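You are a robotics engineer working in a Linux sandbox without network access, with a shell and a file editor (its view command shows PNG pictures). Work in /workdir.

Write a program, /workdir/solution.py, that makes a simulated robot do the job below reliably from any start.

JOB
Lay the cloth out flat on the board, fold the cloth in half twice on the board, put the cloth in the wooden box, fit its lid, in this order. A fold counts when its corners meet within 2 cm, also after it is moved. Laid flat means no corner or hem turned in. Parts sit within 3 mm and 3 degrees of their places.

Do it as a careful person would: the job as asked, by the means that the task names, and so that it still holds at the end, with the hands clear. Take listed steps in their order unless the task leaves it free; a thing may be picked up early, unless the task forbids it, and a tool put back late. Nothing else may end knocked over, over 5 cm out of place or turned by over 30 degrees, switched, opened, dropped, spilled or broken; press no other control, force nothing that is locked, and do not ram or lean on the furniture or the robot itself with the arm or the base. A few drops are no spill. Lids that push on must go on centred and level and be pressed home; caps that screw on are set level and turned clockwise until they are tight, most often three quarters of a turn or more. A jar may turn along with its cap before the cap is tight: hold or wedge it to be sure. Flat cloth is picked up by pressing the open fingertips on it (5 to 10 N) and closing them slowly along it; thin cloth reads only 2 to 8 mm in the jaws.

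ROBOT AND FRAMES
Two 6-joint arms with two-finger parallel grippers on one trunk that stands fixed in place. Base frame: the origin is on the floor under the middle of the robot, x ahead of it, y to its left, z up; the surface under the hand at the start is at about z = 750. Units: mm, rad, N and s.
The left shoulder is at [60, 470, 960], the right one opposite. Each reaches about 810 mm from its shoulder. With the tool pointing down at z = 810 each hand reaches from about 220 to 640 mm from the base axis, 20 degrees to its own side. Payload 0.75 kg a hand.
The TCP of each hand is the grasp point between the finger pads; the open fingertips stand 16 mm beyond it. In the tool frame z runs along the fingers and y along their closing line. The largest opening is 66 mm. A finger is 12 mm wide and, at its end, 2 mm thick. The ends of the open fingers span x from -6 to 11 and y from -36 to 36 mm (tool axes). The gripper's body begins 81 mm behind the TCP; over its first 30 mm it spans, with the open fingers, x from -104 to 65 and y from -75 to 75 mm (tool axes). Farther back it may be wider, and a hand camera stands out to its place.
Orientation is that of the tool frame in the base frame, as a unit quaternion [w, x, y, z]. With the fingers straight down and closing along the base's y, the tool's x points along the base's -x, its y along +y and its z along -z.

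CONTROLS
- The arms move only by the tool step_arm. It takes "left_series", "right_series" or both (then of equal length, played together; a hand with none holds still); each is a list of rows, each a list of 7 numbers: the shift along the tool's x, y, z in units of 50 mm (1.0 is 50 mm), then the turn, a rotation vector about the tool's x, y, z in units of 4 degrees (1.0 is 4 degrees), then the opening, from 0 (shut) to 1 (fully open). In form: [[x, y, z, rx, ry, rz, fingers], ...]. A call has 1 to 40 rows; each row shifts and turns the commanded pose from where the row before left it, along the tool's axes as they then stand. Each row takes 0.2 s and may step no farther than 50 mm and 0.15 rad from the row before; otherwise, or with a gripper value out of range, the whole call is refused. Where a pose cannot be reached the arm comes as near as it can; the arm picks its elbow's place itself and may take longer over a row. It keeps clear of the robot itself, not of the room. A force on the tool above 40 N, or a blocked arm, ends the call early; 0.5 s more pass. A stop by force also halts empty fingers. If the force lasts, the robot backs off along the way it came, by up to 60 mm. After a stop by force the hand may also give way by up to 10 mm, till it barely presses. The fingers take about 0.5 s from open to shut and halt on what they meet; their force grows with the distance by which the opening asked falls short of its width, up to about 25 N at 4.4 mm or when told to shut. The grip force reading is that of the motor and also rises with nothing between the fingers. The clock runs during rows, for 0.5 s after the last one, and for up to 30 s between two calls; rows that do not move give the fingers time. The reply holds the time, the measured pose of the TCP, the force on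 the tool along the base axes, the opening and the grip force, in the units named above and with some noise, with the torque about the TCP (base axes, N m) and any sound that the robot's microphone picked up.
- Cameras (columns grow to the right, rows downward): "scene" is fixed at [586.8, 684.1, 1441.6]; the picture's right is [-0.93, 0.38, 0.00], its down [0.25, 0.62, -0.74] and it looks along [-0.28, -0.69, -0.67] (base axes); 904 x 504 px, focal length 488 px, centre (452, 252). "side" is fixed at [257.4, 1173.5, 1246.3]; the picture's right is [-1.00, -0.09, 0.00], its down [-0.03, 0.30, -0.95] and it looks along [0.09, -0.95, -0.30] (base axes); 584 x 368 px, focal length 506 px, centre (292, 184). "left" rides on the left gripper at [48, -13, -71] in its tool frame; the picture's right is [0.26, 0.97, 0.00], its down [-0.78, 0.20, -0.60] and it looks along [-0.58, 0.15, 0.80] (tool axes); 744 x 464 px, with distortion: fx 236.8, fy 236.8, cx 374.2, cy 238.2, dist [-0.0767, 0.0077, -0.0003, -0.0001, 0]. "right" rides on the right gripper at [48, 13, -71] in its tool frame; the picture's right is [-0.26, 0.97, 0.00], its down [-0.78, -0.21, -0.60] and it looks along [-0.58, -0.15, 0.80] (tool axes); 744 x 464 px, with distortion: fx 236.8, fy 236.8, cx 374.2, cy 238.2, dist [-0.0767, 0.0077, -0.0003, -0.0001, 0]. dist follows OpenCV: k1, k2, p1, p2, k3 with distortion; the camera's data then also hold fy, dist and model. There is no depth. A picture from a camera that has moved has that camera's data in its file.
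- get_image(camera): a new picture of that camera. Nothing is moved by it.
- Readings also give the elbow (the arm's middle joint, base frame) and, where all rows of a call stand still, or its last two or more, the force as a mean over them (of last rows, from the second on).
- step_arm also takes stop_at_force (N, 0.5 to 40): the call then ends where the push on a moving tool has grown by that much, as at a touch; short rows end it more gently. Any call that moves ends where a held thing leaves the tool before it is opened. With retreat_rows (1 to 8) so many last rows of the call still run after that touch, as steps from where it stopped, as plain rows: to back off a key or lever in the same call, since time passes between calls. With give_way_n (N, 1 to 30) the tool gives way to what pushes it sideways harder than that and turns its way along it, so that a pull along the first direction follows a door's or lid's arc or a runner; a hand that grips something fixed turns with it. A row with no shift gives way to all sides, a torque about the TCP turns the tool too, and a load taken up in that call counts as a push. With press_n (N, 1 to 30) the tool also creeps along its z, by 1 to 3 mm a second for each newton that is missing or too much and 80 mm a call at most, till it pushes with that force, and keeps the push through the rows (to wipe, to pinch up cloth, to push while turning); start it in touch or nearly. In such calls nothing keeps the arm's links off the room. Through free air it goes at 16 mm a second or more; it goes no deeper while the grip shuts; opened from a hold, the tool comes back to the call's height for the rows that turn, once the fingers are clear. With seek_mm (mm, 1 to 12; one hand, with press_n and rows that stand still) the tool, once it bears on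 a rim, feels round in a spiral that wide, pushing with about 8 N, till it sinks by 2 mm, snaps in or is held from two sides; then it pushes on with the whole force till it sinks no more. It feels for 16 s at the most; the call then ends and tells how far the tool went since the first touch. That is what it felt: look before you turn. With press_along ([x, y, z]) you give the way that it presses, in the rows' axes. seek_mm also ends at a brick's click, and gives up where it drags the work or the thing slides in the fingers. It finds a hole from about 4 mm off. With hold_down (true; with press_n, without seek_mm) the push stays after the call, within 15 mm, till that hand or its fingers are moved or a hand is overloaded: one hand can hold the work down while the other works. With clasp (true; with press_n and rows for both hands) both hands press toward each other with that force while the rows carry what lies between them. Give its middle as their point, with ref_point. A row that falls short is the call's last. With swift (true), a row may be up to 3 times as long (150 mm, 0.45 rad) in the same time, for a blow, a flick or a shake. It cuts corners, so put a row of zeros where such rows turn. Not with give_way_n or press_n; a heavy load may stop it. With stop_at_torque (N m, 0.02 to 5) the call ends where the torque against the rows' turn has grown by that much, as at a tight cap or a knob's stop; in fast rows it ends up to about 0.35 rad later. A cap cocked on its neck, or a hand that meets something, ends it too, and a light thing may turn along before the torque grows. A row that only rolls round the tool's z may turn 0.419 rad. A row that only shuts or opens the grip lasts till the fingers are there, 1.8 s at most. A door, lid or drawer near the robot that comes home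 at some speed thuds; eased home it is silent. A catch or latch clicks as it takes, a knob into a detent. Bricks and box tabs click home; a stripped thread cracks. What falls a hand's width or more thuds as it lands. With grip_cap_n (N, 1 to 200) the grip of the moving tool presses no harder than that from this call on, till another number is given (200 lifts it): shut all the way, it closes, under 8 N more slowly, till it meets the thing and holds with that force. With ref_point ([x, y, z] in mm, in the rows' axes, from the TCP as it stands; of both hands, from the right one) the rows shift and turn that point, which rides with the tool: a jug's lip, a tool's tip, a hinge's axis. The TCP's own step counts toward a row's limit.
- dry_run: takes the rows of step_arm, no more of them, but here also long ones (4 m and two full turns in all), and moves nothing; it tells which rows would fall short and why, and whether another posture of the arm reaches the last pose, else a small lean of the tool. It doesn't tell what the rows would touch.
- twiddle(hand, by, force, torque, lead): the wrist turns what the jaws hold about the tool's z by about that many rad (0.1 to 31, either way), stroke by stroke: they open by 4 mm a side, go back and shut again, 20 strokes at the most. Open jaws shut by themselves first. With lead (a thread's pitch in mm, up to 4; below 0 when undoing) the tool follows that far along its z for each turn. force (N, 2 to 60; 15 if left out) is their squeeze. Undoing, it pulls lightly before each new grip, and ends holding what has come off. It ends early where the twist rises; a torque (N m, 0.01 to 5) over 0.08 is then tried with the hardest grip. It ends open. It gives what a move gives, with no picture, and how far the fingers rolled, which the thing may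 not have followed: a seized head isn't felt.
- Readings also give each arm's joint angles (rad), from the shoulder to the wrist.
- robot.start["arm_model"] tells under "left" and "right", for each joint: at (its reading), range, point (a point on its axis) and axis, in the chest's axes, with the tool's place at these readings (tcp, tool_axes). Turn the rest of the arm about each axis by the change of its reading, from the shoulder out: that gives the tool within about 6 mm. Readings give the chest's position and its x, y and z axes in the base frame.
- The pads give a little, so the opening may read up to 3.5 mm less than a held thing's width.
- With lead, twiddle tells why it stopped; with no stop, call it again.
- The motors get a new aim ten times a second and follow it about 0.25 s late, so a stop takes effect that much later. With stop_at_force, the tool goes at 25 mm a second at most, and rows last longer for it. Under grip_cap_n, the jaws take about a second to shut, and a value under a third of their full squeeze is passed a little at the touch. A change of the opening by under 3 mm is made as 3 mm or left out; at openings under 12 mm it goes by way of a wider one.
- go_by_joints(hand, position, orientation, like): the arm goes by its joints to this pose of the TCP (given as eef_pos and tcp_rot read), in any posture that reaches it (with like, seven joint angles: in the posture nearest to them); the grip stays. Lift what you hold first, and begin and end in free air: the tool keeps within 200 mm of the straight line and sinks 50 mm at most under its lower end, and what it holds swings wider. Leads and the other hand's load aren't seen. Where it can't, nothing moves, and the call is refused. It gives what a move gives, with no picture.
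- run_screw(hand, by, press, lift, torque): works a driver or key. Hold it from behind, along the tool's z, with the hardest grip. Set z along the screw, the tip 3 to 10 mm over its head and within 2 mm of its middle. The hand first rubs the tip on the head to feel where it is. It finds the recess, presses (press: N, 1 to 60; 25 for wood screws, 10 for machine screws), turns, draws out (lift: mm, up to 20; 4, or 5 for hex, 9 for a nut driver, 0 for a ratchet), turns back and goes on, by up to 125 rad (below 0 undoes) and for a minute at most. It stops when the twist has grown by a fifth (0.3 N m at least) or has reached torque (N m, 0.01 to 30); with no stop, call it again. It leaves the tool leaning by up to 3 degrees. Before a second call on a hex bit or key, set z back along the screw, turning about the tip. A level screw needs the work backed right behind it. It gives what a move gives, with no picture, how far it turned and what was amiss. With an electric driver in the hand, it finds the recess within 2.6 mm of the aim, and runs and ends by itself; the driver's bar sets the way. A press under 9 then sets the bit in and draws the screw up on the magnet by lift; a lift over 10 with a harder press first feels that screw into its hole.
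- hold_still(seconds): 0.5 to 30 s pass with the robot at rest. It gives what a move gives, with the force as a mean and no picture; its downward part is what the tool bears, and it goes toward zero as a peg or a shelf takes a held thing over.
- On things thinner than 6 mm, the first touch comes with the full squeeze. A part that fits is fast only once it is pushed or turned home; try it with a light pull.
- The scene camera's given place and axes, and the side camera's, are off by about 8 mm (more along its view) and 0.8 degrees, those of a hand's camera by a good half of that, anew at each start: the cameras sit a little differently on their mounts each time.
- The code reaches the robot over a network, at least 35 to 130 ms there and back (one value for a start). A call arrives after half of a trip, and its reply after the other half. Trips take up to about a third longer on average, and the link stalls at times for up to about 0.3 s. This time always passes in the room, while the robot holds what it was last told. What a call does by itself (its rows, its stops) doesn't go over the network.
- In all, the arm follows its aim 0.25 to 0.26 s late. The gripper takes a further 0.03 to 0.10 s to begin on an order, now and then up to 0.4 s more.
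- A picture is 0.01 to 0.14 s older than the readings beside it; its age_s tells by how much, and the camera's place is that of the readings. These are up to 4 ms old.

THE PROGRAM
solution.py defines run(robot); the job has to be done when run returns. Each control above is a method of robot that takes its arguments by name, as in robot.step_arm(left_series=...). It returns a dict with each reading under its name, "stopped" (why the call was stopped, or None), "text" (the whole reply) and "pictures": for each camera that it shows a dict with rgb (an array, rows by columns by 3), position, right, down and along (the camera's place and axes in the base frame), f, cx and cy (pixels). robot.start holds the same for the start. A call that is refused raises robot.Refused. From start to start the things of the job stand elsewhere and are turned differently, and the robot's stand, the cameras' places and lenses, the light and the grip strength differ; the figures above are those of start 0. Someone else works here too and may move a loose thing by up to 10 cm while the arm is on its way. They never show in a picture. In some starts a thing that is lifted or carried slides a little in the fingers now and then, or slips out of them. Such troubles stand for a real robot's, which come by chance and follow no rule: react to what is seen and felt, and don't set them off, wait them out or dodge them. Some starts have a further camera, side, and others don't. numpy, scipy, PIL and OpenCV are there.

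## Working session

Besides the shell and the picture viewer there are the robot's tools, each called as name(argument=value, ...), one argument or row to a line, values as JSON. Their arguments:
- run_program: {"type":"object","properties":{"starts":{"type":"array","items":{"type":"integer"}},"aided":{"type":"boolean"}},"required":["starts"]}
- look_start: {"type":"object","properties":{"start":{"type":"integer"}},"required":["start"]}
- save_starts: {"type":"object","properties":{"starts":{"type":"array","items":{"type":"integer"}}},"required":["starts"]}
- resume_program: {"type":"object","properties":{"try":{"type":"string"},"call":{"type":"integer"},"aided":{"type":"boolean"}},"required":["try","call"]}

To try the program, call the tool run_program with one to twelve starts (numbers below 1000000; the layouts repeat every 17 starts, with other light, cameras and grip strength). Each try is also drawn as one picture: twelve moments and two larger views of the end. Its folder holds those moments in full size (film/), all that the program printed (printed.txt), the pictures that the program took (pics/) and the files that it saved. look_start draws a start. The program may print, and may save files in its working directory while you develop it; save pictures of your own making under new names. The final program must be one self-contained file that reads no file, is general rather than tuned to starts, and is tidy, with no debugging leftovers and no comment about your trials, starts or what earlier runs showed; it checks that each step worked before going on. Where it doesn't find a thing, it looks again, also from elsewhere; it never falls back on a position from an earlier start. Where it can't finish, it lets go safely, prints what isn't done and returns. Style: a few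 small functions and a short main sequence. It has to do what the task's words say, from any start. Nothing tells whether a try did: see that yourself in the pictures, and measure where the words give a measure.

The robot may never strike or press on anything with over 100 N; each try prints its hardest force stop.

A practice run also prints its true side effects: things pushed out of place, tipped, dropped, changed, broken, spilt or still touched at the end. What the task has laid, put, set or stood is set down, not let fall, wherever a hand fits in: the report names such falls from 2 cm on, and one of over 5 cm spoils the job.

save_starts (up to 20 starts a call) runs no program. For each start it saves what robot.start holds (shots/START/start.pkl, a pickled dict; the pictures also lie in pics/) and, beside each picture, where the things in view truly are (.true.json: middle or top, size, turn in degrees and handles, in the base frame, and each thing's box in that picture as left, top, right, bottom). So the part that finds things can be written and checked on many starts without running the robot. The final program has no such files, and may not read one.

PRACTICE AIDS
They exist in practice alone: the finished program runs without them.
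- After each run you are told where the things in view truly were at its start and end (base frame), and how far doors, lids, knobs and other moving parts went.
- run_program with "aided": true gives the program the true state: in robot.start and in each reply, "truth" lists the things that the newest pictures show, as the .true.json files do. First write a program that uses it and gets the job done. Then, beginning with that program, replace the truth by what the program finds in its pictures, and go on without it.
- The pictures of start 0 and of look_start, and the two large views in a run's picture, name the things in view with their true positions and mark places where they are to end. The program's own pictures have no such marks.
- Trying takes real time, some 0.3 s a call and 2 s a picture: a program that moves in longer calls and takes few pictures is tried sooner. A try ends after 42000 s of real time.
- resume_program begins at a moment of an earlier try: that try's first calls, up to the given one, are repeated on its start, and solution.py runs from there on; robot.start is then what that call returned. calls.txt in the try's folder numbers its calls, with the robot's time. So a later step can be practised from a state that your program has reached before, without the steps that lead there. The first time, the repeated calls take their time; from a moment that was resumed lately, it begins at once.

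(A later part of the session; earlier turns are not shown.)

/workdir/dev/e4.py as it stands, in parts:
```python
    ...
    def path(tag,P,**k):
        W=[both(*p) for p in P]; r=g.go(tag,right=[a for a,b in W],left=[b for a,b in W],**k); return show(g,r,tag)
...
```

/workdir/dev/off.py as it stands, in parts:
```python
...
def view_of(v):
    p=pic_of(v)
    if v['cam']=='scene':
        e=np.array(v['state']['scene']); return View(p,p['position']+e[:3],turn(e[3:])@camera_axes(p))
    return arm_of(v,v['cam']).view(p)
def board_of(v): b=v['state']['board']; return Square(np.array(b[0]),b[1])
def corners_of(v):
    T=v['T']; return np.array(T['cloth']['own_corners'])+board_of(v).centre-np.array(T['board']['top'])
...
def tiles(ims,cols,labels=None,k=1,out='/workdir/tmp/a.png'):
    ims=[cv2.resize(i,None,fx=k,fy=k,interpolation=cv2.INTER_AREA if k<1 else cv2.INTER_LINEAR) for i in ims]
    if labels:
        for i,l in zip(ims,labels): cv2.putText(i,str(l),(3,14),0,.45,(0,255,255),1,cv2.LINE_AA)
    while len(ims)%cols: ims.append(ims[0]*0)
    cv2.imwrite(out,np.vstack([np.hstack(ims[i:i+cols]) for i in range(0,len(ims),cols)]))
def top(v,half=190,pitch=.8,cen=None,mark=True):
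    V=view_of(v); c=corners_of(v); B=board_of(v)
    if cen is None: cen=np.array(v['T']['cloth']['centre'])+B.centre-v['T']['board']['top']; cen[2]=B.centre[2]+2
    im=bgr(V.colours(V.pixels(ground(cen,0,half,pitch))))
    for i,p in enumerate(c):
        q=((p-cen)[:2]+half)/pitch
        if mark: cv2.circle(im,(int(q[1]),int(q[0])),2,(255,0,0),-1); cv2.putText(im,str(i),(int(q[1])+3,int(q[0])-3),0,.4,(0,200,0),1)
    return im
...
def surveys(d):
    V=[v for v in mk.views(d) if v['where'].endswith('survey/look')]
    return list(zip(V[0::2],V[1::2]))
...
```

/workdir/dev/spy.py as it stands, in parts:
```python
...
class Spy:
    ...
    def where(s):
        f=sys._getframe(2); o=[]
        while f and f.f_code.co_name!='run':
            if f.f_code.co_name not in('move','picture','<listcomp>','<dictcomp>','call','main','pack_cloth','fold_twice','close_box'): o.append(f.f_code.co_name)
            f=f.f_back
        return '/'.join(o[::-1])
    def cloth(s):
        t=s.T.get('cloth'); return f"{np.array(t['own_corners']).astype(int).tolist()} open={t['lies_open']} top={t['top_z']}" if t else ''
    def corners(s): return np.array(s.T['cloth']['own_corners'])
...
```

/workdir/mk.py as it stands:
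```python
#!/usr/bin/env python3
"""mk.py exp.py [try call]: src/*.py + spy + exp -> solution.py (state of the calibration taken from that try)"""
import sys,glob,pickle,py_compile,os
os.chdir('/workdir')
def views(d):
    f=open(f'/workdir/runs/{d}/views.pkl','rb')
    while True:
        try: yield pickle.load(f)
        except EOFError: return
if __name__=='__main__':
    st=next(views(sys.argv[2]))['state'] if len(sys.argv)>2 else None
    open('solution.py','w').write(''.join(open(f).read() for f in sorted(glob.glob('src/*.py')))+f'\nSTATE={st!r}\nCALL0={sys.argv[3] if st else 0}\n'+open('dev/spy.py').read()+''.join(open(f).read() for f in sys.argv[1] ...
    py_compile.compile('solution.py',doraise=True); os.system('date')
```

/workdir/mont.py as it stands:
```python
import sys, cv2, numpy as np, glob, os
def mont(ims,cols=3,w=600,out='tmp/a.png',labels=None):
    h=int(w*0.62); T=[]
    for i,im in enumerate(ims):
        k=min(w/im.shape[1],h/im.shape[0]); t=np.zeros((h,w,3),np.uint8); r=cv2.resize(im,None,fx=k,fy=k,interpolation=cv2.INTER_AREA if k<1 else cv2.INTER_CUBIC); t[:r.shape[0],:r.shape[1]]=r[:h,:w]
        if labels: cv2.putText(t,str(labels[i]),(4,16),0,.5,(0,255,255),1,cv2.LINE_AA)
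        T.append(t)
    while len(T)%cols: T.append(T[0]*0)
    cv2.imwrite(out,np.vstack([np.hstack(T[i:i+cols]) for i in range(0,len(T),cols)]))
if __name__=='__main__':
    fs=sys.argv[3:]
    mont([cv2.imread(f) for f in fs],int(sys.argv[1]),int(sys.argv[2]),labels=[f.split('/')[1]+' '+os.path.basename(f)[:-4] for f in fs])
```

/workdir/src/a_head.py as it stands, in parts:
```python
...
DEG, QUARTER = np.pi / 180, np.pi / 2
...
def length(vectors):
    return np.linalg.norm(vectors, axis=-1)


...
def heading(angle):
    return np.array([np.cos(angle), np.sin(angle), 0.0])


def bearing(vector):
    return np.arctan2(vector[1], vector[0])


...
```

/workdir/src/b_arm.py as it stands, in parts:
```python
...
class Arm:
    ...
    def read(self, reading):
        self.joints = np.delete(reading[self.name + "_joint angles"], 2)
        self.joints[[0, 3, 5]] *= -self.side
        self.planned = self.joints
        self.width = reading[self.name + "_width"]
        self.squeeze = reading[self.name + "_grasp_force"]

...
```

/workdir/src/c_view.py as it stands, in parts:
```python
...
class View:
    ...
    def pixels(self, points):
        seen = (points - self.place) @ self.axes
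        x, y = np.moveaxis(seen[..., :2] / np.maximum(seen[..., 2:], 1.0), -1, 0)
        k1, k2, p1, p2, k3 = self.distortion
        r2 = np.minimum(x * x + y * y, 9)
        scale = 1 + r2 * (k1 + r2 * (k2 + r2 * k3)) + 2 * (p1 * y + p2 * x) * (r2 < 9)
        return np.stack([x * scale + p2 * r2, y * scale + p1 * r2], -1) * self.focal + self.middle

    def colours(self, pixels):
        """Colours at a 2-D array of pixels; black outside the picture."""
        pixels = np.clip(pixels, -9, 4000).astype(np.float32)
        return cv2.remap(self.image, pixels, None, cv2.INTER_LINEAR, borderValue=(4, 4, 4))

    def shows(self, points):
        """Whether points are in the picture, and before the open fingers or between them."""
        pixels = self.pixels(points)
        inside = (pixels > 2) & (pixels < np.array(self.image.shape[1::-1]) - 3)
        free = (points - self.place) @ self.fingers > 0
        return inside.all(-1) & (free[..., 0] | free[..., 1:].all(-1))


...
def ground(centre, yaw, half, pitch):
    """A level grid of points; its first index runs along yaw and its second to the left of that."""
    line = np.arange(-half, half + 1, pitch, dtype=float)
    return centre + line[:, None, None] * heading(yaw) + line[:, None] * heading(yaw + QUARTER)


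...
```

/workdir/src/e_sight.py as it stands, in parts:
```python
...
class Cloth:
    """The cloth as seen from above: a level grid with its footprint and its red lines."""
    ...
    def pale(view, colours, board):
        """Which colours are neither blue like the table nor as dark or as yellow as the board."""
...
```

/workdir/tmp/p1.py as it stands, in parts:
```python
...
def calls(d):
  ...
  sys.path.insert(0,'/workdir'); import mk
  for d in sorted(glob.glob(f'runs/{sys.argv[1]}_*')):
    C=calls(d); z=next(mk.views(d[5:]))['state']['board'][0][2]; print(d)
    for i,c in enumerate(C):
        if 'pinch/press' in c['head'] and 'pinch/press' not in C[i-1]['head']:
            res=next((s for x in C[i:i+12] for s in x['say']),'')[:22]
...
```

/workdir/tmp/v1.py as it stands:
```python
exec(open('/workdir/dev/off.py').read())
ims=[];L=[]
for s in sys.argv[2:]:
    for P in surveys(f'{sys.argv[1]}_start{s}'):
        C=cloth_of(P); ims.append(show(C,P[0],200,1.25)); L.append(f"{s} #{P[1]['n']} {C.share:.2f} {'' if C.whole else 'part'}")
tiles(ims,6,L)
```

```bash
cd /workdir && sed -i 's/tiles(ims,6,L)/tiles(ims,7,L,.88)/' tmp/v1.py && python tmp/v1.py 045 0 2 13
```

```text
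(no output)
```

View /workdir/tmp/a.png

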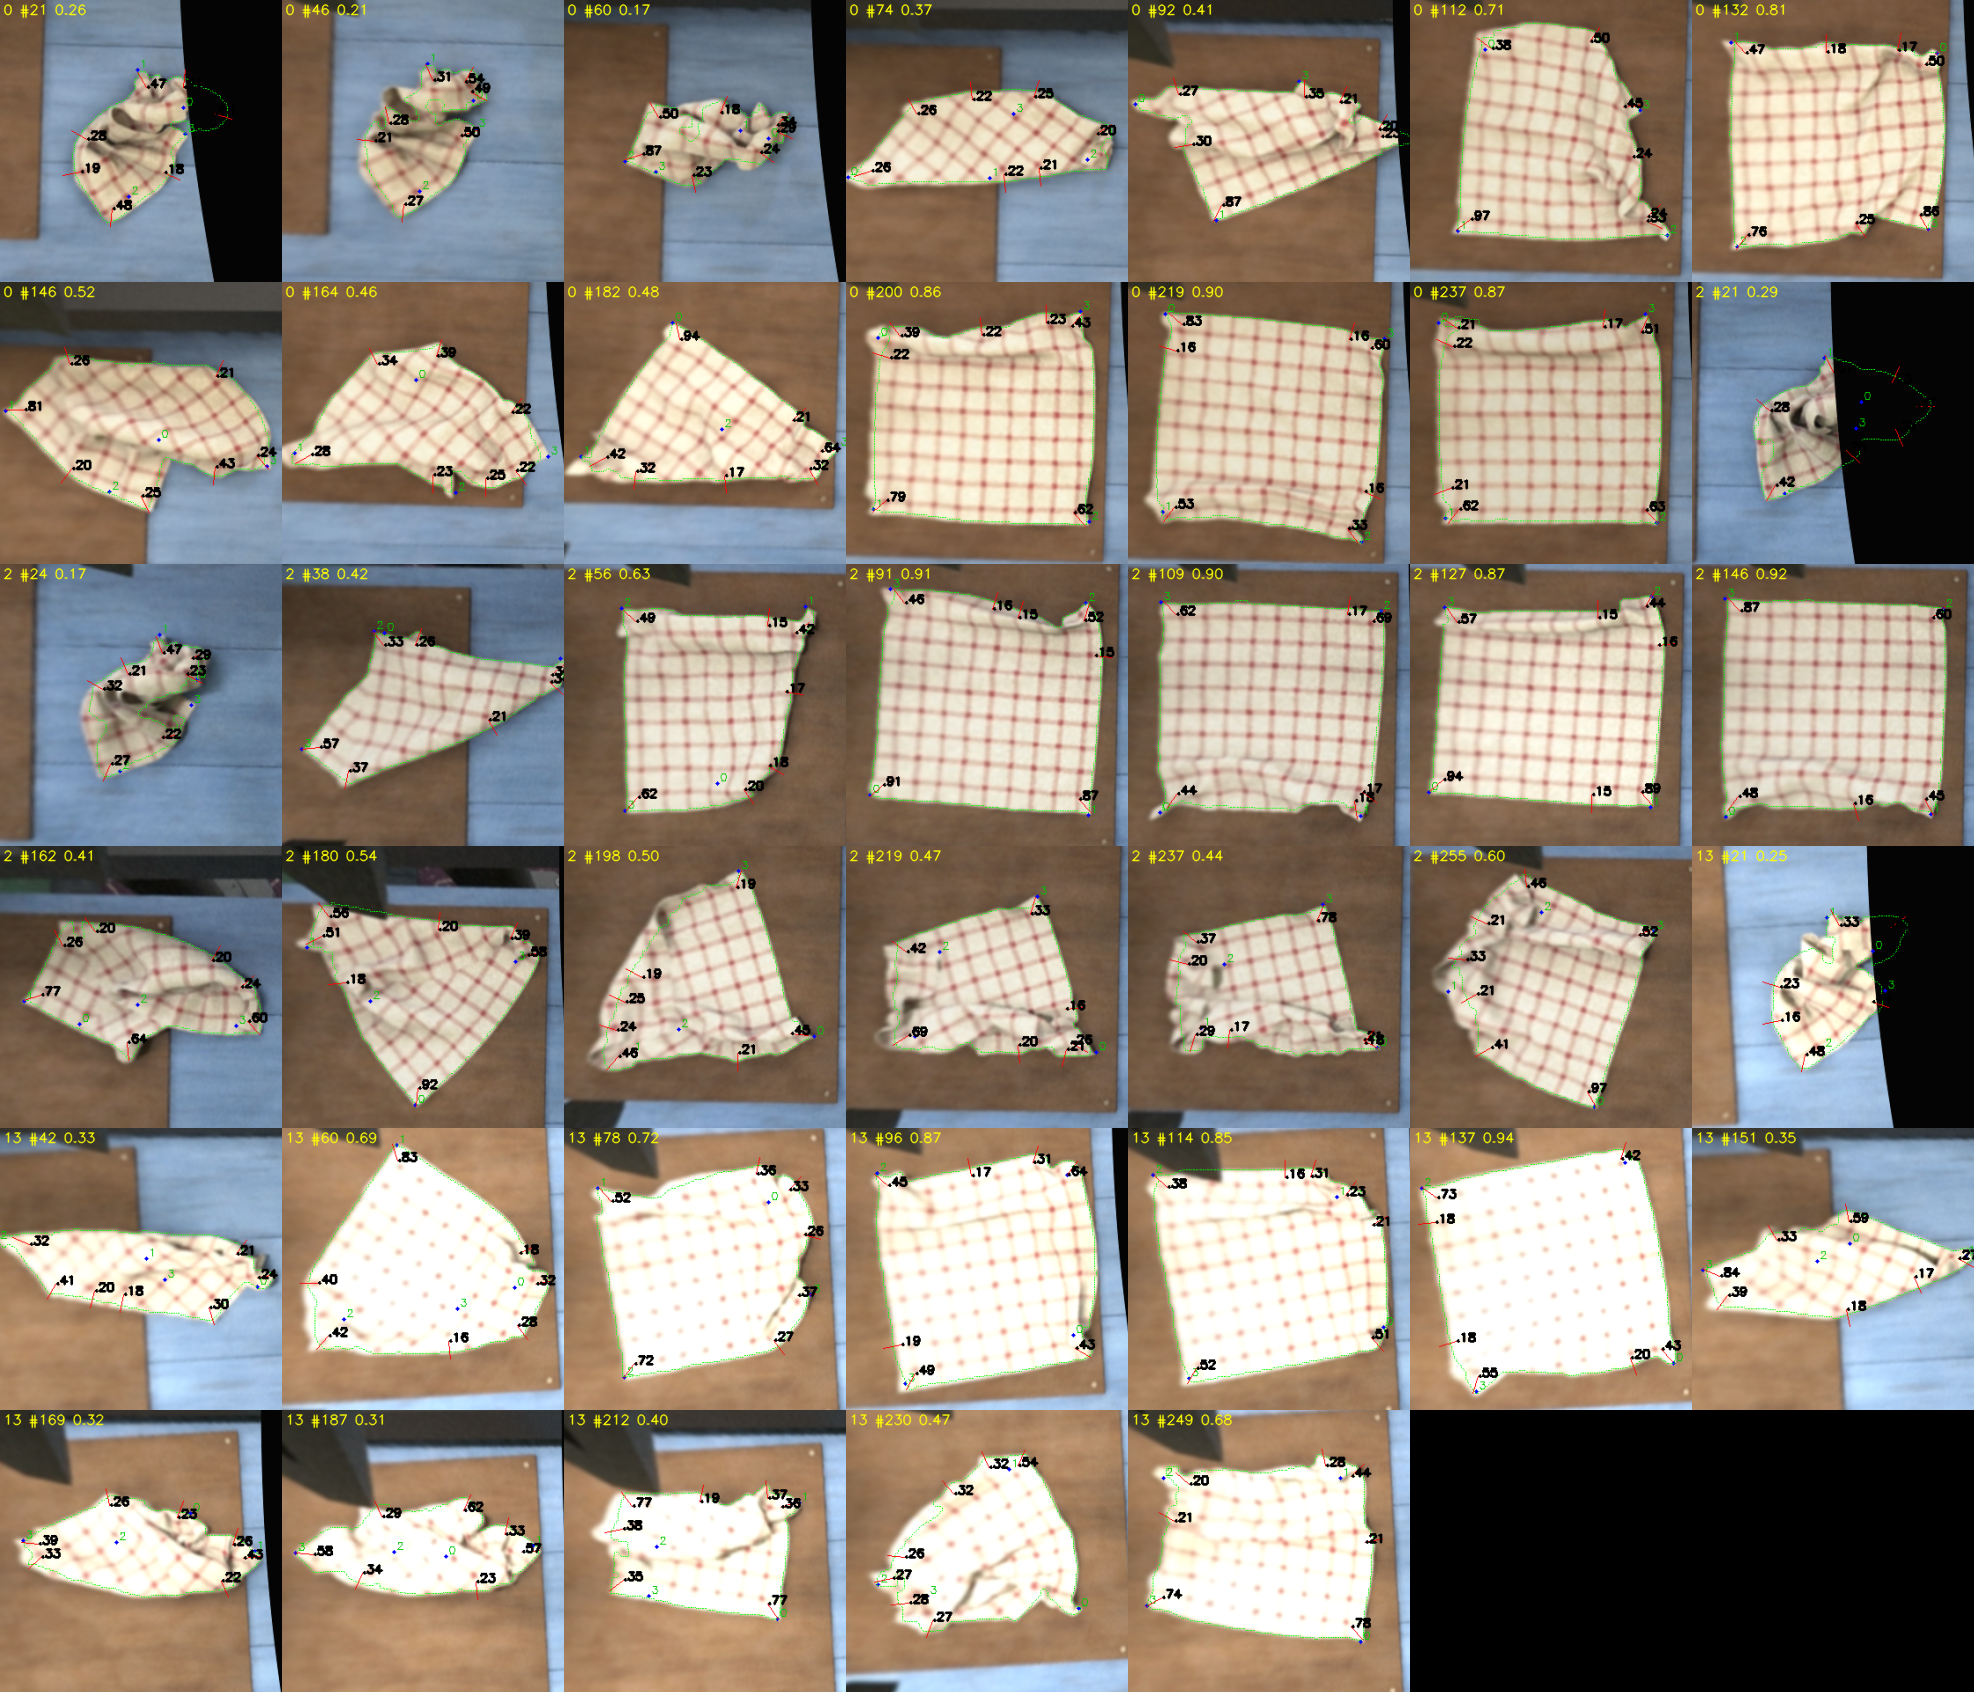

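```bash
cd /workdir && cat > tmp/s1.py <<'E'
exec(open('/workdir/dev/off.py').read())
sys.path.insert(0,'/workdir/tmp'); from p1 import calls
import re
R=[]
for d in sorted(glob.glob(f'runs/{sys.argv[1]}_*')):
    C=calls(d); S=surveys(d[5:])
    for P,Q in zip(S,S[1:]):
        cs=[c for c in C if P[1]['n']<c['n']<Q[0]['n']]
        pr=[c for c in cs if 'pinch/press' in c['head']]
        if not pr or any('TROUBLE' in s for c in cs for s in c['say']) or 'spread' not in pr[0]['head']: continue
        K=corners_of(P[0]); o=[]
        for h,v in pr[0]['h'].items():
            dd=length((K-v['p'])[:,:2]); o.append((int(dd.argmin()),int(dd.min())))
        sp=next((s for c in cs for s in c['say'] if s.startswith('span')),'')
        n=sum(x[1]<48 for x in o)
        kind=f'one{n}' if len(o)==1 else f'two{n}' if n<2 else ['same','adj','diag','adj'][(o[0][0]-o[1][0])%4]
        R.append((kind,P[0]['T']['cloth']['lies_open'],Q[0]['T']['cloth']['lies_open'],d[14:],Q[1]['n'],o,sp))
for k in sorted(set(r[0] for r in R)):
    print(k,' '.join(f"{r[1]:.2f}>{r[2]:.2f}({r[3]}#{r[4]})".replace('0.','.') for r in sorted(R) if r[0]==k))
E
python tmp/s1.py 045; python tmp/v1.py 045 7 8 9
```

```text
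adj .25>.29(7#221) .31>.32(7#98) .32>.52(7#115) .33>.31(7#81) .33>.32(13#187) .36>.33(13#169) .36>.33(7#63) .36>.34(9#119) .36>.97(5#78) .38>.73(6#172) .39>.42(0#92) .41>.80(3#75) .43>.64(2#56) .47>.85(0#200) .48>.44(2#237) .48>.67(13#249) .48>.97(9#201) .50>.93(3#207) .52>.43(16#259) .52>.48(2#219) .52>.61(7#134) .54>.84(16#201) .57>.86(6#73) .58>.65(8#168) .59>.75(11#94) .64>.91(2#91) .65>.64(8#186) .65>.69(8#223) .68>.71(13#78) .69>.73(8#249) .71>.80(0#132) .71>.86(13#96) .73>.95(6#197) .74>.83(8#90) .75>.91(11#114) .77>.80(3#115) .78>.82(8#126) .79>.52(16#241) .80>.77(3#95) .80>.87(3#135) .83>.78(8#108) .83>.89(6#235) .84>.92(13#137) .85>.90(0#219) .86>.84(13#114) .86>.90(6#91) .87>.90(2#146) .89>.85(6#253) .89>.87(2#127) .90>.86(0#237) .91>.89(2#109) .91>.97(11#133) .94>.80(6#140) .95>.83(6#216)
diag .20>.50(3#187) .29>.32(7#239) .30>.40(7#184) .35>.38(1#92) .35>.44(16#118) .40>.48(13#230) .44>.62(2#255)
one0 .24>.43(5#35) .25>.19(11#40) .33>.36(9#100)
one1 .19>.31(11#54) .19>.39(0#74) .22>.43(2#38) .22>.48(9#183) .23>.19(0#60) .23>.27(6#38) .23>.36(8#35) .24>.35(13#42) .25>.34(3#35) .25>.36(7#35) .25>.38(1#168) .26>.28(9#52) .26>.35(1#62) .27>.30(1#260) .28>.29(16#35) .29>.26(9#38) .29>.39(16#81) .34>.44(9#133) .61>.40(7#148) .75>.62(16#151) .80>.38(6#154) .80>.53(0#146) .82>.58(8#140) .87>.34(3#149) .90>.42(2#162) .92>.36(13#151)
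two0 .35>.68(13#60)
two1 .27>.57(6#55) .28>.28(9#69) .28>.33(9#86) .31>.30(1#224) .31>.59(11#74) .32>.40(13#212) .34>.41(3#55) .36>.43(8#53) .38>.42(1#186) .38>.51(1#110) .39>.35(16#100) .40>.25(7#202) .40>.30(7#166) .42>.54(2#180) .42>.71(0#112) .43>.36(5#60) .43>.74(8#72) .44>.62(9#151) .44>.75(16#137) .46>.47(0#182) .53>.46(0#164) .54>.52(2#198) .62>.54(16#183) .64>.65(8#204) .84>.79(16#220)
```

View /workdir/tmp/a.png

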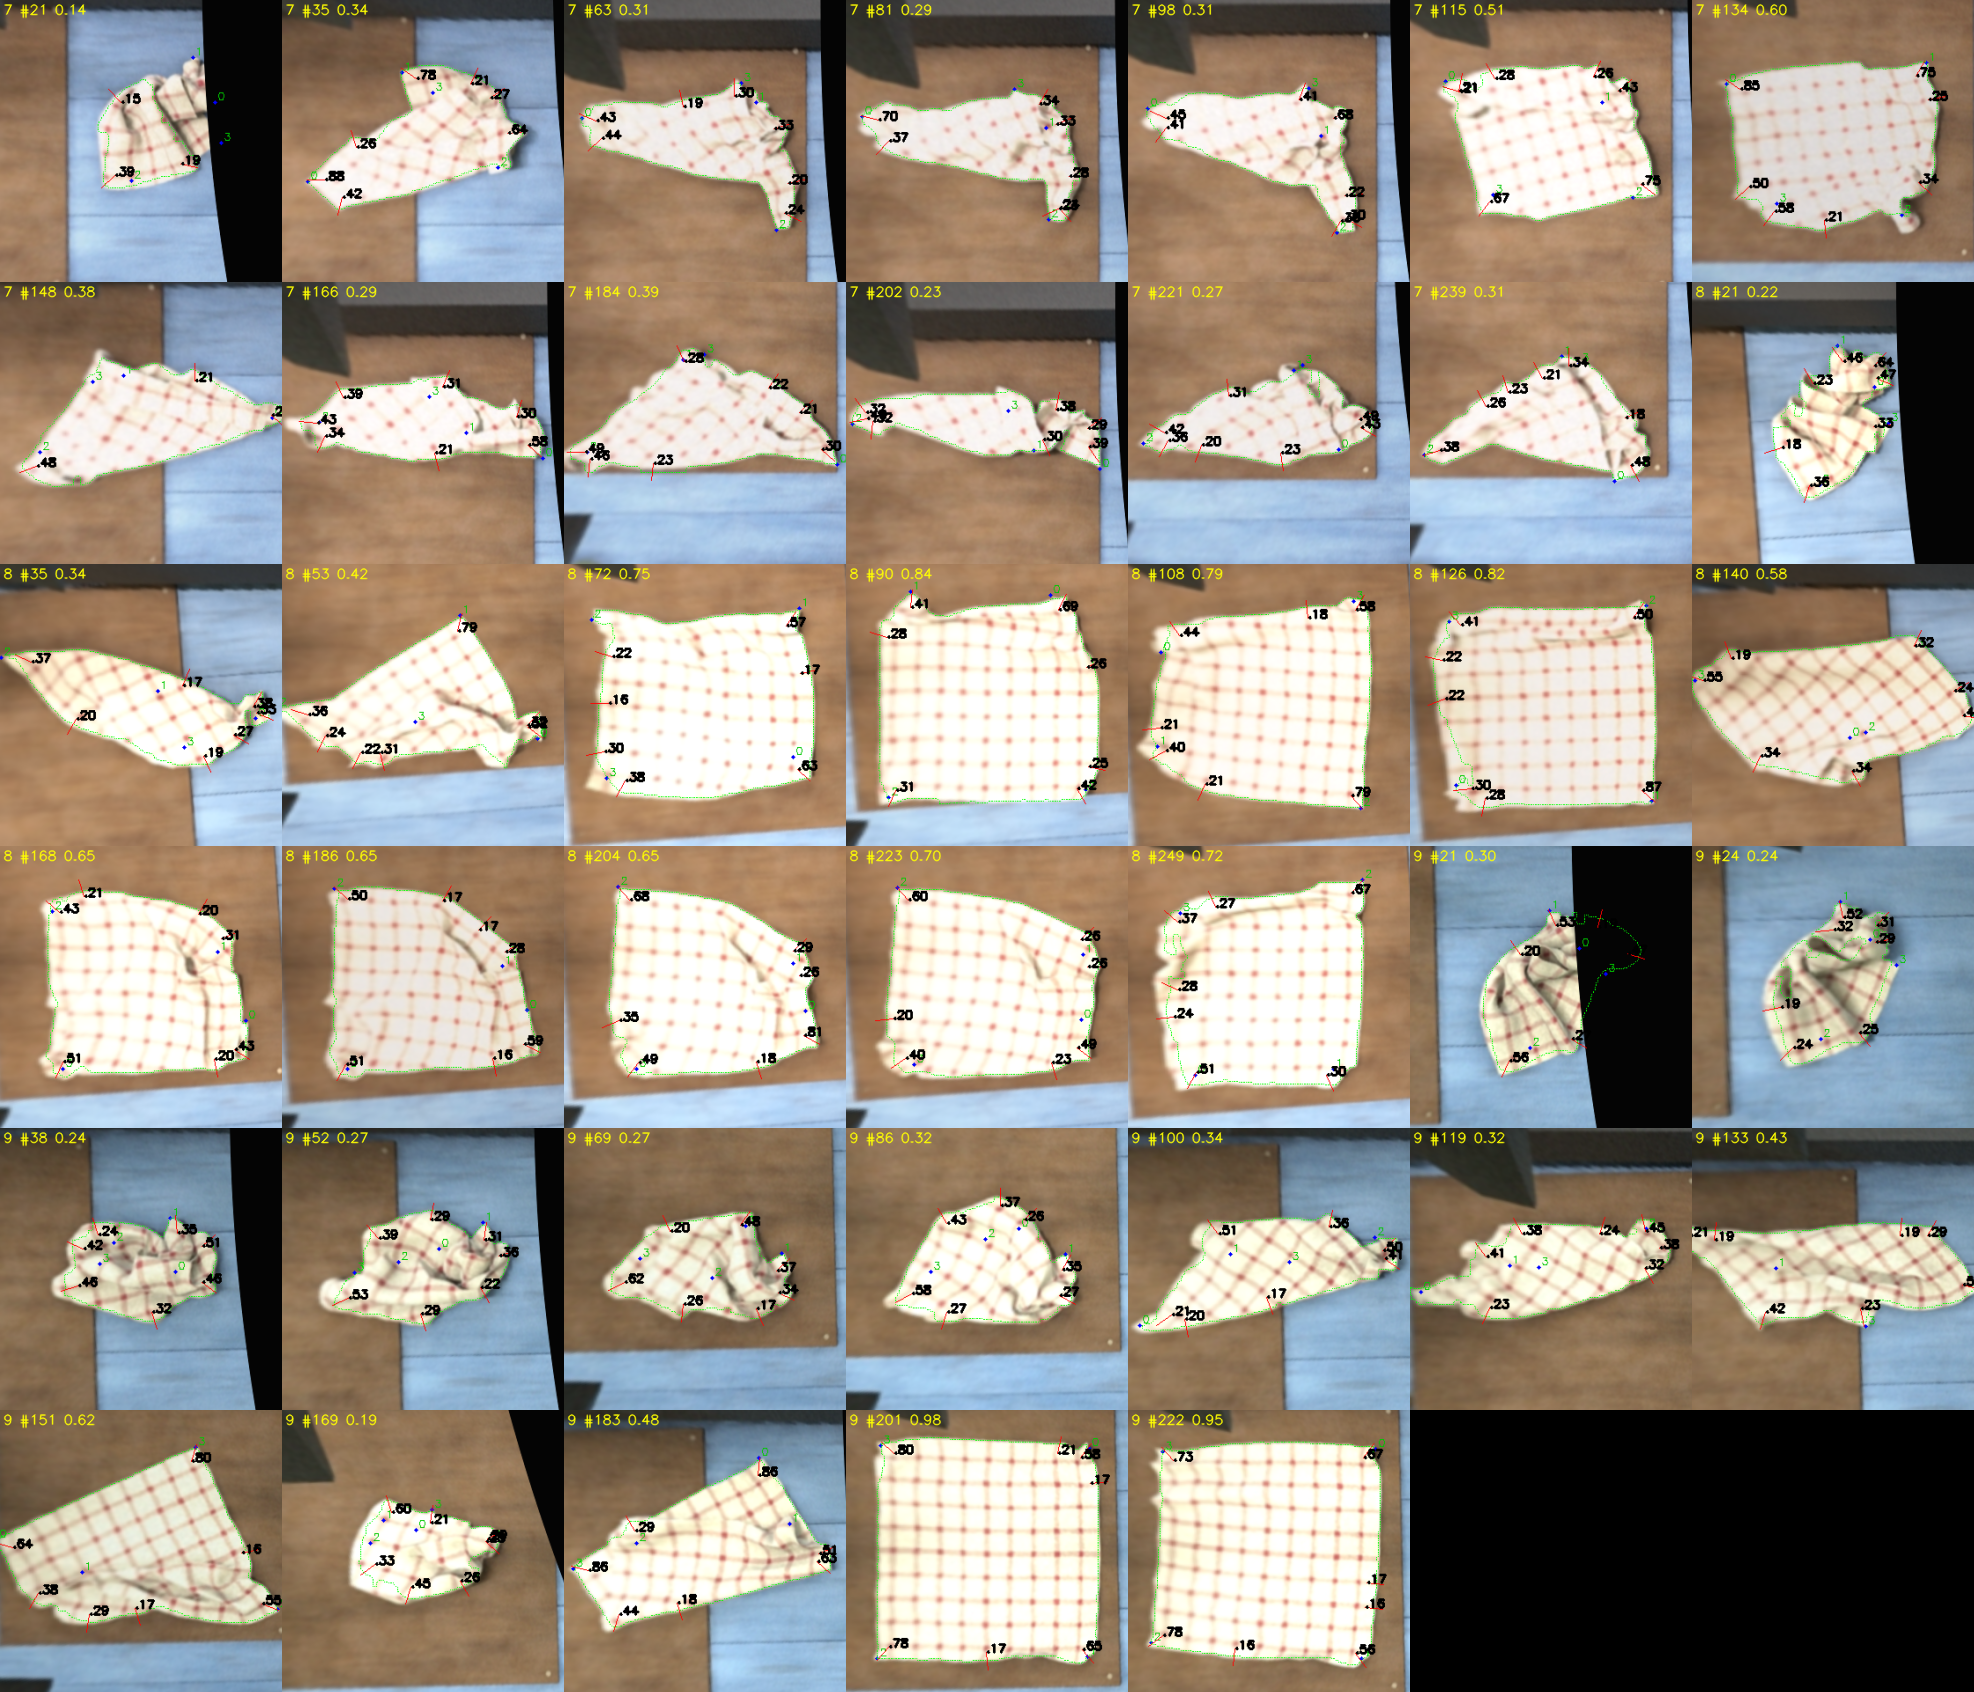

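```bash
cd /workdir && for s in 7 8 9; do grep -h ' span ' runs/045_start$s/printed.txt | sed -e 's/ t=.* span//; s/ open.*//; s/, /,/g' | head -7; echo; done; ls runs/045_start7/film runs/045_start7/pics | head -30; grep -h "going on" runs/045*/printed.txt | sort | uniq -c | cut -c1-400
```

```text
#53 240 233 [3.5,1.8] [0.55,1.0] 0 [[396,-157,1095],[385,65,1006],[443,58,909],[357,52,1079]]
#71 232 224 [2.4,2.8] [0.55,0.55] 0 [[395,-183,1086],[390,58,984],[443,57,924],[355,38,1028]]
#89 214 205 [2.8,2.4] [0.55,0.55] 0 [[387,-178,1067],[394,78,1033],[466,74,889],[364,47,1098]]
#106 219 210 [3.5,2.4] [0.55,0.55] 0 [[384,-175,1066],[405,59,1045],[454,45,906],[364,33,1096]]
#124 211 203 [2.4,2.1] [1.0,0.55] 1 [[363,-216,853],[320,41,839],[396,62,1066],[399,-132,1047]]
#156 240 232 [1.8,3.1] [0.55,0.55] 0 [[433,140,937],[381,59,951],[390,-162,1062],[319,-12,976]]
#174 278 269 [2.4,2.8] [0.55,0.55] 1 [[419,112,1064],[390,-68,886],[400,-207,1107],[347,-62,949]]

#43 262 256 [3.4,2.4] [0.55,0.55] 1 [[397,140,1050],[411,42,826],[416,-225,986],[422,-49,905]]
#62 237 227 [1.9,2.9] [1.0,0.55] 0 [[392,101,792],[396,135,1066],[399,-158,1025],[431,-138,835]]
#80 190 181 [3.6,2.2] [0.55,0.55] 0 [[399,65,1065],[382,-113,1056],[407,-152,780],[428,121,783]]
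#98 238 233 [2.4,5.3] [0.55,0.55] 0 [[427,-152,1036],[430,-179,833],[382,112,791],[385,123,1052]]
#116 254 247 [1.4,2.2] [1.0,0.55] 0 [[380,-148,788],[391,113,786],[395,129,1057],[399,-151,1044]]
#158 228 221 [2.2,2.4] [0.55,0.55] 1 [[409,135,985],[378,158,870],[431,-99,801],[434,-130,1050]]
#176 229 221 [2.4,2.4] [0.55,0.55] 1 [[392,129,993],[376,129,881],[428,-112,805],[418,-127,1049]]

#60 201 192 [4.9,3.2] [0.55,0.55] 1 [[381,-31,990],[385,54,1035],[420,-37,921],[405,-136,1051]]
#77 201 192 [6.0,2.4] [0.55,0.55] 1 [[374,-30,1021],[372,65,1060],[400,-40,921],[399,-122,1050]]
#109 223 215 [1.9,5.4] [0.55,0.55] 0 [[388,-232,942],[416,-147,1053],[359,46,1047],[417,-81,1031]]
#141 268 260 [2.4,2.7] [0.55,0.55] 1 [[427,-273,942],[387,-159,1047],[401,118,1051],[420,7,816]]
#191 278 271 [1.5,1.9] [1.0,1.0] 0 [[409,99,1091],[434,90,796],[429,-206,807],[414,-189,1095]]
#230 241 230 [2.4,2.2] [0.55,1.0] 0 [[397,142,826],[425,-153,832],[412,-172,1095],[389,75,1053]]

runs/045_start7/film:
00_0s.png
01_17s.png
02_49s.png
03_76s.png
04_106s.png
05_154s.png
06_202s.png
07_254s.png
08_324s.png
09_384s.png
10_479s.png
11_577s.png

runs/045_start7/pics:
000_left.json
000_left.png
000_right.json
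000_right.png
000_scene.json
000_scene.png
000_side.json
000_side.png
001_scene.json
001_scene.png
006_left.json
006_left.png
007_right.json
007_right.png
009_left.json
      7 going on from the pose as read: it found no way there; nothing moved
```

```bash
cd /workdir && cat > tmp/v5.py <<'E'
"""v5.py dir:n ...: zoomed crops round the cloth of both survey pictures ending at call n"""
exec(open('/workdir/dev/off.py').read())
ims=[];L=[]
for a in sys.argv[1:]:
    d,ns=a.split(':')
    for P in surveys(d):
        if str(P[1]['n']) in ns.split(','):
            for v in P: ims.append(top(v,170,.7)); L.append(f"{d[9:]} {v['cam']} {v['n']}")
tiles(ims,4,L)
E
python tmp/v5.py 045_start7:63,81 045_start8:168,186 045_start9:52,86
```

```text
(no output)
```

View /workdir/tmp/a.png

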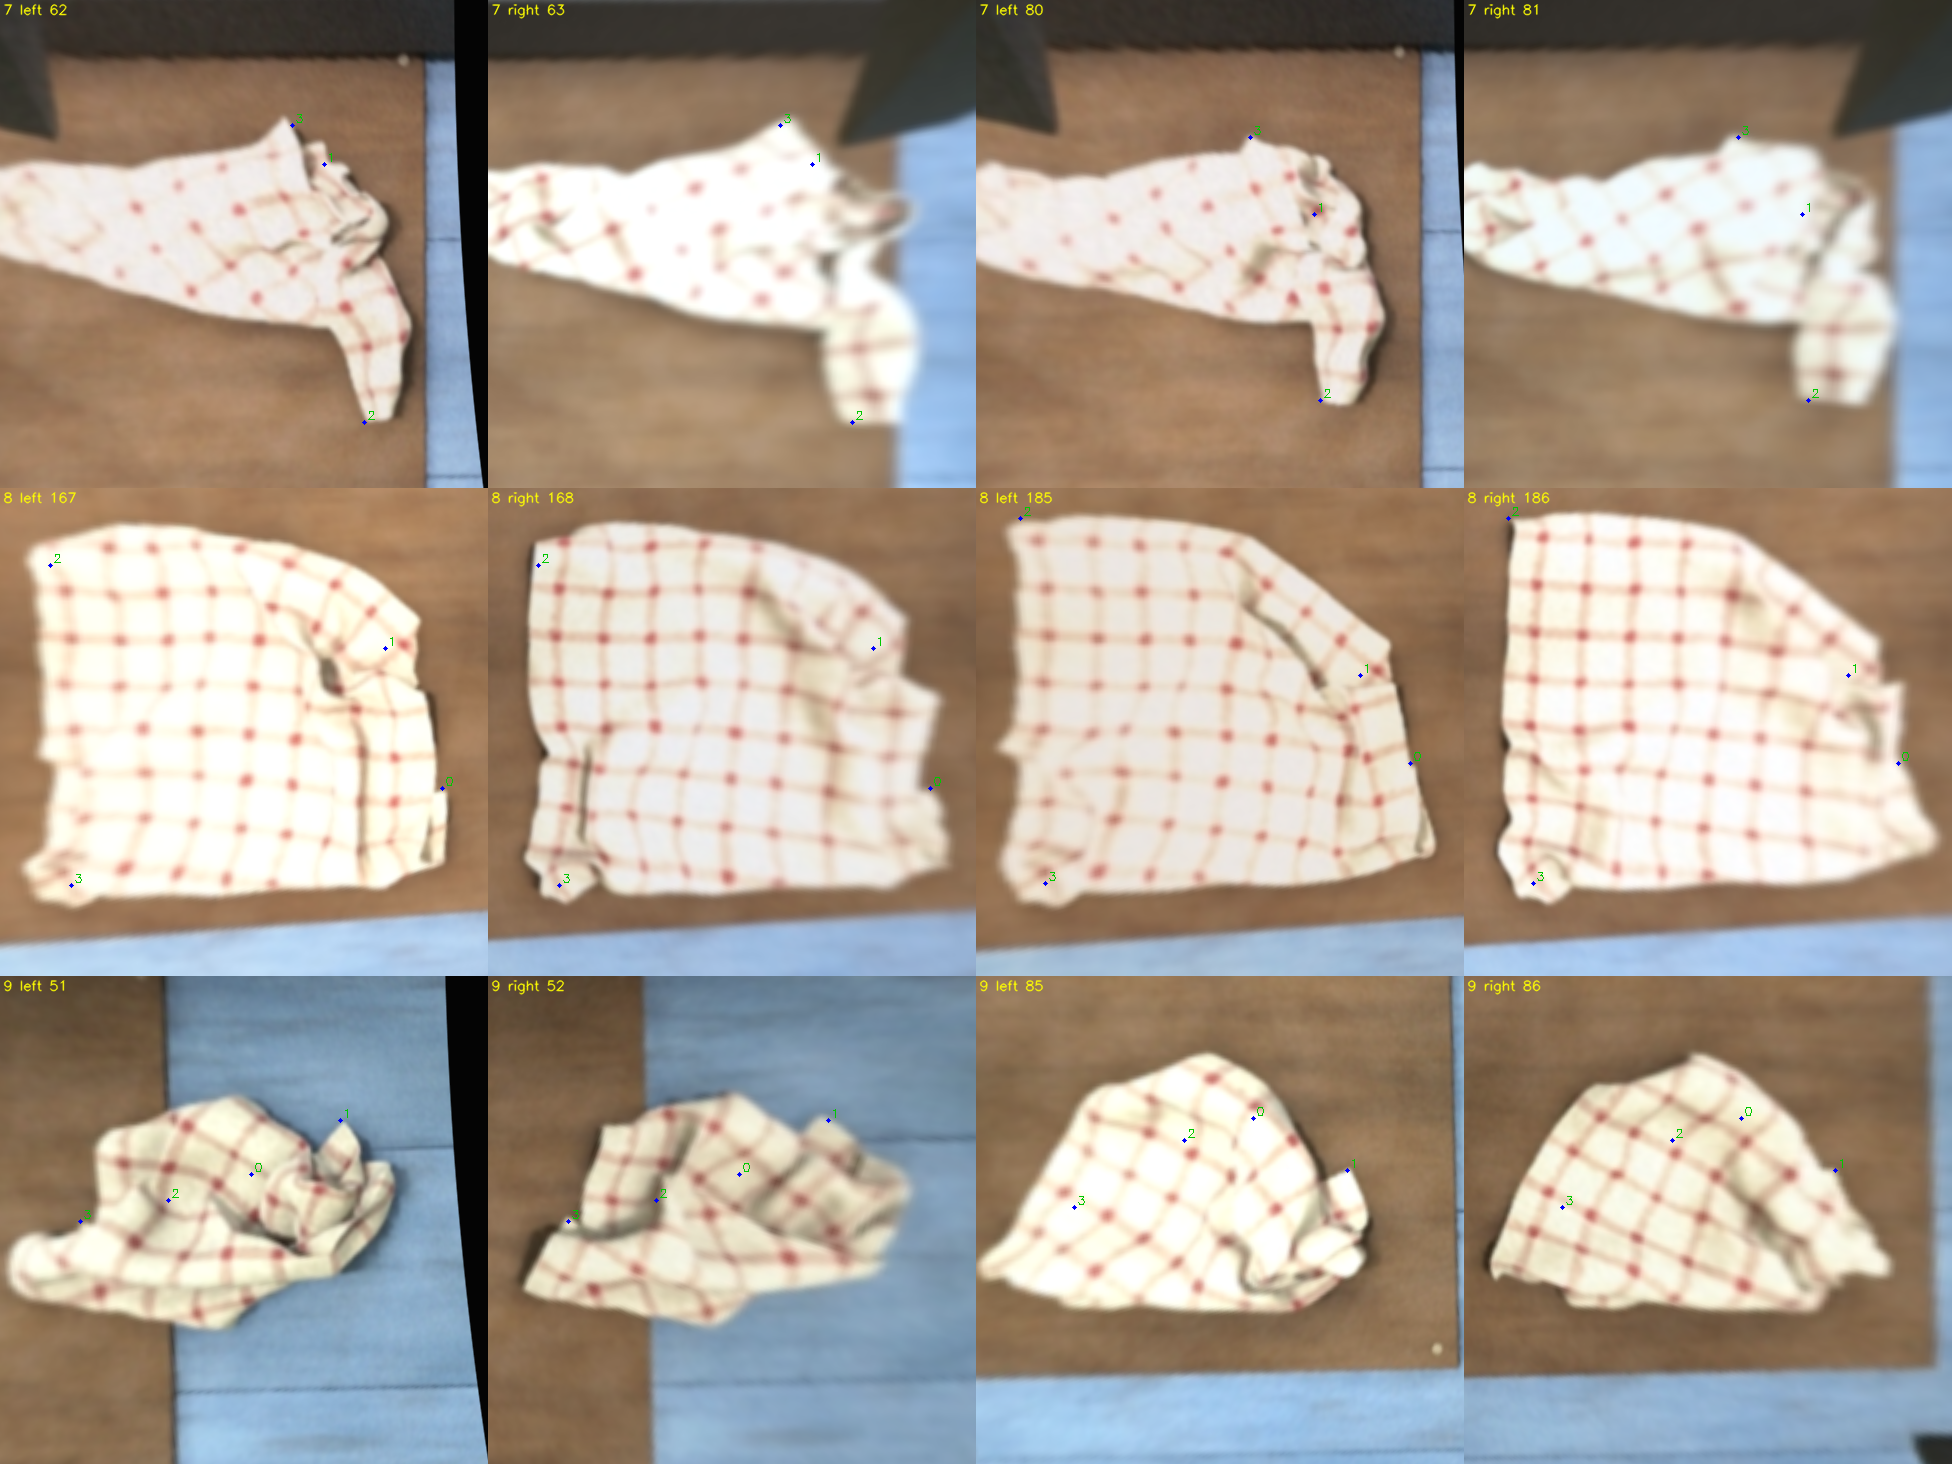

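```bash
cd /workdir && cat > tmp/f1.py <<'E'
exec(open('/workdir/dev/off.py').read())
sys.path.insert(0,'/workdir/tmp'); from p1 import calls
def tips(P):
    V=[view_of(v) for v in P]; B=board_of(P[0]); C=Cloth(V,np.array(P[0]['T']['cloth']['centre']),B)
    if not C.whole or C.share<.1: return C,[]
    col=np.array([v.colours(v.pixels(C.points)) for v in V]); pale=np.array([C.pale(v,c,B) for v,c in zip(V,col)]); shown=np.array([v.shows(C.points) for v in V])
    inner=ndimage.binary_erosion(C.mask,iterations=2).astype(float)
    def hp(red): return inner*(red-ndimage.gaussian_filter(red*inner,6)/(ndimage.gaussian_filter(inner,6)+1e-6))
    reds=[hp(np.log(c[...,0]/c[...,1])) for c in col]; reds2=[hp(np.log(c[...,0]/c[...,2])) for c in col]
    o=ground(np.zeros(3),0,60,2); r=length(o)
    disc=lambda L,R: cv2.filter2D(L.astype(np.float32),-1,((r<R)/(r<R).sum()).astype(np.float32))
    f40,f20,f60=disc(C.mask,40),disc(C.mask,20),disc(C.mask,60)
    f=np.where(C.mask,f40,1); pk=(f==ndimage.minimum_filter(f,21))&(f<.42); out=[]
    for i,j in np.argwhere(pk):
        p=C.points[i,j]; d=length(C.points-p); near=(d<40)&C.mask; a=bearing(C.points[near].mean(0)-p)
        w=(d<55)&(inner>0)
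        cor=lambda A,B,w:(A*B)[w].sum()/np.sqrt((A*A)[w].sum()*(B*B)[w].sum()+1e-9)
        xor=((pale[0]^pale[1])&shown.all(0)&(d<35)).sum()/(d<35).sum()
        q=C.points-p+heading(a)*2; u,v=q@heading(a-QUARTER/2),q@heading(a+QUARTER/2); patch=(np.maximum(u,v)<44)&(np.minimum(u,v)>5)
        gu,gv=np.exp(-((u-24)/6)**2),np.exp(-((v-24)/6)**2); T=gu+gv+gu*gv; T=T-T[patch].mean()
        out.append(dict(p=p,a=a,f40=f40[i,j],f20=f20[i,j],f60=f60[i,j],cons=cor(*reds,w),xor=xor,like=cor(reds[0]+reds[1],T,patch),like2=cor(sum(reds2)+sum(reds),T,patch),likeN=cor(C.red,T,patch),out=length(p-C.cells.mean(0))/200))
    return C,out
D=[]
for d in sorted(glob.glob('runs/045_*')+glob.glob('runs/016_*')):
    CL=calls(d); last=0
    for P in surveys(d[5:]):
        C,T=tips(P); K=corners_of(P[0]); lay=[c for c in CL if c['n']<P[0]['n'] and ('lay_down' in c['head'] or 'let_go' in c['head']) and c['h'] and 'anchor' not in c['head']]
        held=[np.array(v['p']) for v in lay[-1]['h'].values()] if lay and 'lay_down' in lay[-1]['head'] else []
        old=C.corners() if T else []
        for t in T:
            dd=length((K-t['p'])[:,:2]); t.update(d=dd.min(),k=dd.argmin(),run=d[5:],n=P[1]['n'],share=C.share,old=max([c.score for c in old if length(c.place-t['p'])<25],default=0))
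            t['held']=min([length(h-t['p']) for h in held],default=np.nan)
            if len(held)==2: n=heading(bearing(held[0]-held[1])+QUARTER); t['trail']=abs((C.cells-held[0])@n).max()-abs((t['p']-held[0])@n)
            elif held: t['trail']=length(C.cells-held[0]).max()-t['held']
            else: t['trail']=np.nan
            D.append(t)
pickle.dump(D,open('tmp/tips.pkl','wb')); print(len(D))
E
time python tmp/f1.py; cat > tmp/f2.py <<'E'
import pickle,numpy as np
from scipy.optimize import minimize
from scipy.stats import rankdata
D=pickle.load(open('tmp/tips.pkl','rb')); g=lambda k:np.array([t[k] for t in D],float); y=g('d')<16
print(y.mean(),np.histogram(g('d'),[0,5,10,16,25,40,60,100,300])[0])
F={k:g(k) for k in 'f40 f20 f60 cons xor like like2 likeN out old'.split()}; F['trail']=g('trail')<12; F['held']=g('held')<65
auc=lambda s:(rankdata(s)[y].sum()-y.sum()*(y.sum()+1)/2)/y.sum()/(~y).sum()
def fit(ks):
    A=np.column_stack([np.ones(len(y))]+[F[k] for k in ks]); r=minimize(lambda w:np.mean(np.logaddexp(0,-(2*y-1)*(A@w))),np.zeros(A.shape[1])); return r.fun,auc(A@r.x),r.x.round(1)
for k in F: print(k,*fit([k]))
S=[]
for _ in range(6):
    k=min((k for k in F if k not in S and k!='old'),key=lambda k:fit(S+[k])[0]); S.append(k); print(S,*fit(S))
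E
python tmp/f2.py
```

```text
1209
0.4325889164598842 [342 119  62  62 127 171 263  63]
f40 0.5223708997079878 0.8129581523950743 [  7.5 -25. ]
f20 0.5430383713354001 0.7987515956942733 [  7.4 -23. ]
f60 0.5582964566521315 0.7805369894475135 [  5.4 -18.5]
cons 0.6098111903078863 0.7105954099749706 [-1.   2.7]
xor 0.6586612291600152 0.629603821861987 [ 0.4 -4.9]
like 0.6036370681223004 0.7232271766942232 [-0.7  2.7]
like2 0.6053649879176477 0.7211423219929873 [-0.7  2.6]
likeN 0.6167751726851962 0.7081119801102632 [-0.6  2.6]
out 0.5604173799026788 0.7814971932504223 [-4.1  5.2]
old 0.5908104822360508 0.7376901593743206 [-2.1  4.2]
trail 0.6372590439432887 0.6106519909247501 [-0.5  1.8]
held 0.6819045280889933 0.5308171069575057 [-0.4  0.3]
['f40'] 0.5223708997079878 0.8129581523950743 [  7.5 -25. ]
['f40', 'cons'] 0.46933733193877053 0.8560614084475637 [  6.5 -24.1   2.6]
['f40', 'cons', 'xor'] 0.4554924531299763 0.8654627652754627 [  7.6 -25.3   2.2  -4.7]
['f40', 'cons', 'xor', 'f20'] 0.4437312968545672 0.8726371182179509 [  9.2 -16.7   2.   -5.6 -12.2]
['f40', 'cons', 'xor', 'f20', 'out'] 0.43500409539065243 0.8760821455050198 [  7.  -13.7   1.4  -5.2 -12.7   2.1]
['f40', 'cons', 'xor', 'f20', 'out', 'f60'] 0.42466174756268016 0.8832258388195485 [  6.  -35.5   1.2  -6.1  -7.7   3.1  18. ]
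real	3m55.456s
user	3m54.102s
sys	0m1.504s
```

```bash
cd /workdir && cat >> tmp/f2.py <<'E'
print()
F['f30']=(F['f40']+F['f20'])/2; F['f30c']=np.maximum(F['f30'],.28)
for ks in (['f30'],['f30','out'],['f30','xor'],['f30','like'],['f30','cons'],['f30','out','xor'],['f30','out','like'],['f30','out','xor','like'],['f30c','out','xor'],['f30','out','xor','trail'],['f30','out','xor','trail','like'],['f30','out','xor','trail','cons']): print(ks,*fit(ks))
ks=['f30','out','xor']; w=fit(ks)[2]; s=np.column_stack([np.ones(len(y))]+[F[k] for k in ks])@w
key=[(t['run'],t['n']) for t in D]
for lo,hi in ((0,.3),(.3,.5),(.5,.75),(.75,1.1)):
    R=[]
    for k in set(key):
        I=[i for i in range(len(D)) if key[i]==k and lo<D[i]['share']<=hi]
        if len(I)>1: I=sorted(I,key=lambda i:-s[i]); R.append([y[I[0]],y[I[1]],D[I[0]]['d']<40,D[I[1]]['d']<40,y[I].sum()])
    print(lo,hi,len(R),np.mean(R,0).round(2))
E
python tmp/f2.py | tail -16
```

```text
['f30'] 0.5137278178284577 0.8194036423638015 [  8.6 -27.6]
['f30', 'out'] 0.4675372225419605 0.8556711950008083 [  4.3 -22.8   3.8]
['f30', 'xor'] 0.47148455794114413 0.8583971146502852 [ 10.6 -30.6  -7.8]
['f30', 'like'] 0.4832439533120569 0.846177859289031 [  7.2 -24.3   1.9]
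['f30', 'cons'] 0.46377912292954676 0.8592667331887687 [  7.6 -26.6   2.5]
['f30', 'out', 'xor'] 0.44462321527645154 0.8723110112660196 [  6.7 -26.1   3.1  -6.1]
['f30', 'out', 'like'] 0.44586983907668104 0.8686903879279109 [  3.2 -19.8   3.5   1.8]
['f30', 'out', 'xor', 'like'] 0.4311844486029662 0.877584467275028 [  5.4 -23.    3.   -5.1   1.4]
['f30c', 'out', 'xor'] 0.44720641201604555 0.8721911599930877 [  7.6 -29.3   3.2  -5.6]
['f30', 'out', 'xor', 'trail'] 0.43528737265786493 0.8756194638467242 [  6.2 -25.2   2.9  -5.2   1.1]
['f30', 'out', 'xor', 'trail', 'like'] 0.4249777821171586 0.8797613008601419 [  5.2 -22.6   2.8  -4.5   0.9   1.3]
['f30', 'out', 'xor', 'trail', 'cons'] 0.4294269745538658 0.8778799145989998 [  6.6 -25.6   2.1  -4.7   0.9   1.1]
0 0.3 68 [0.5  0.38 0.6  0.63 1.6 ]
0.3 0.5 62 [0.85 0.66 0.94 0.89 2.18]
0.5 0.75 37 [0.95 0.65 0.97 0.68 2.3 ]
0.75 1.1 54 [0.96 0.96 1.   1.   3.59]
```

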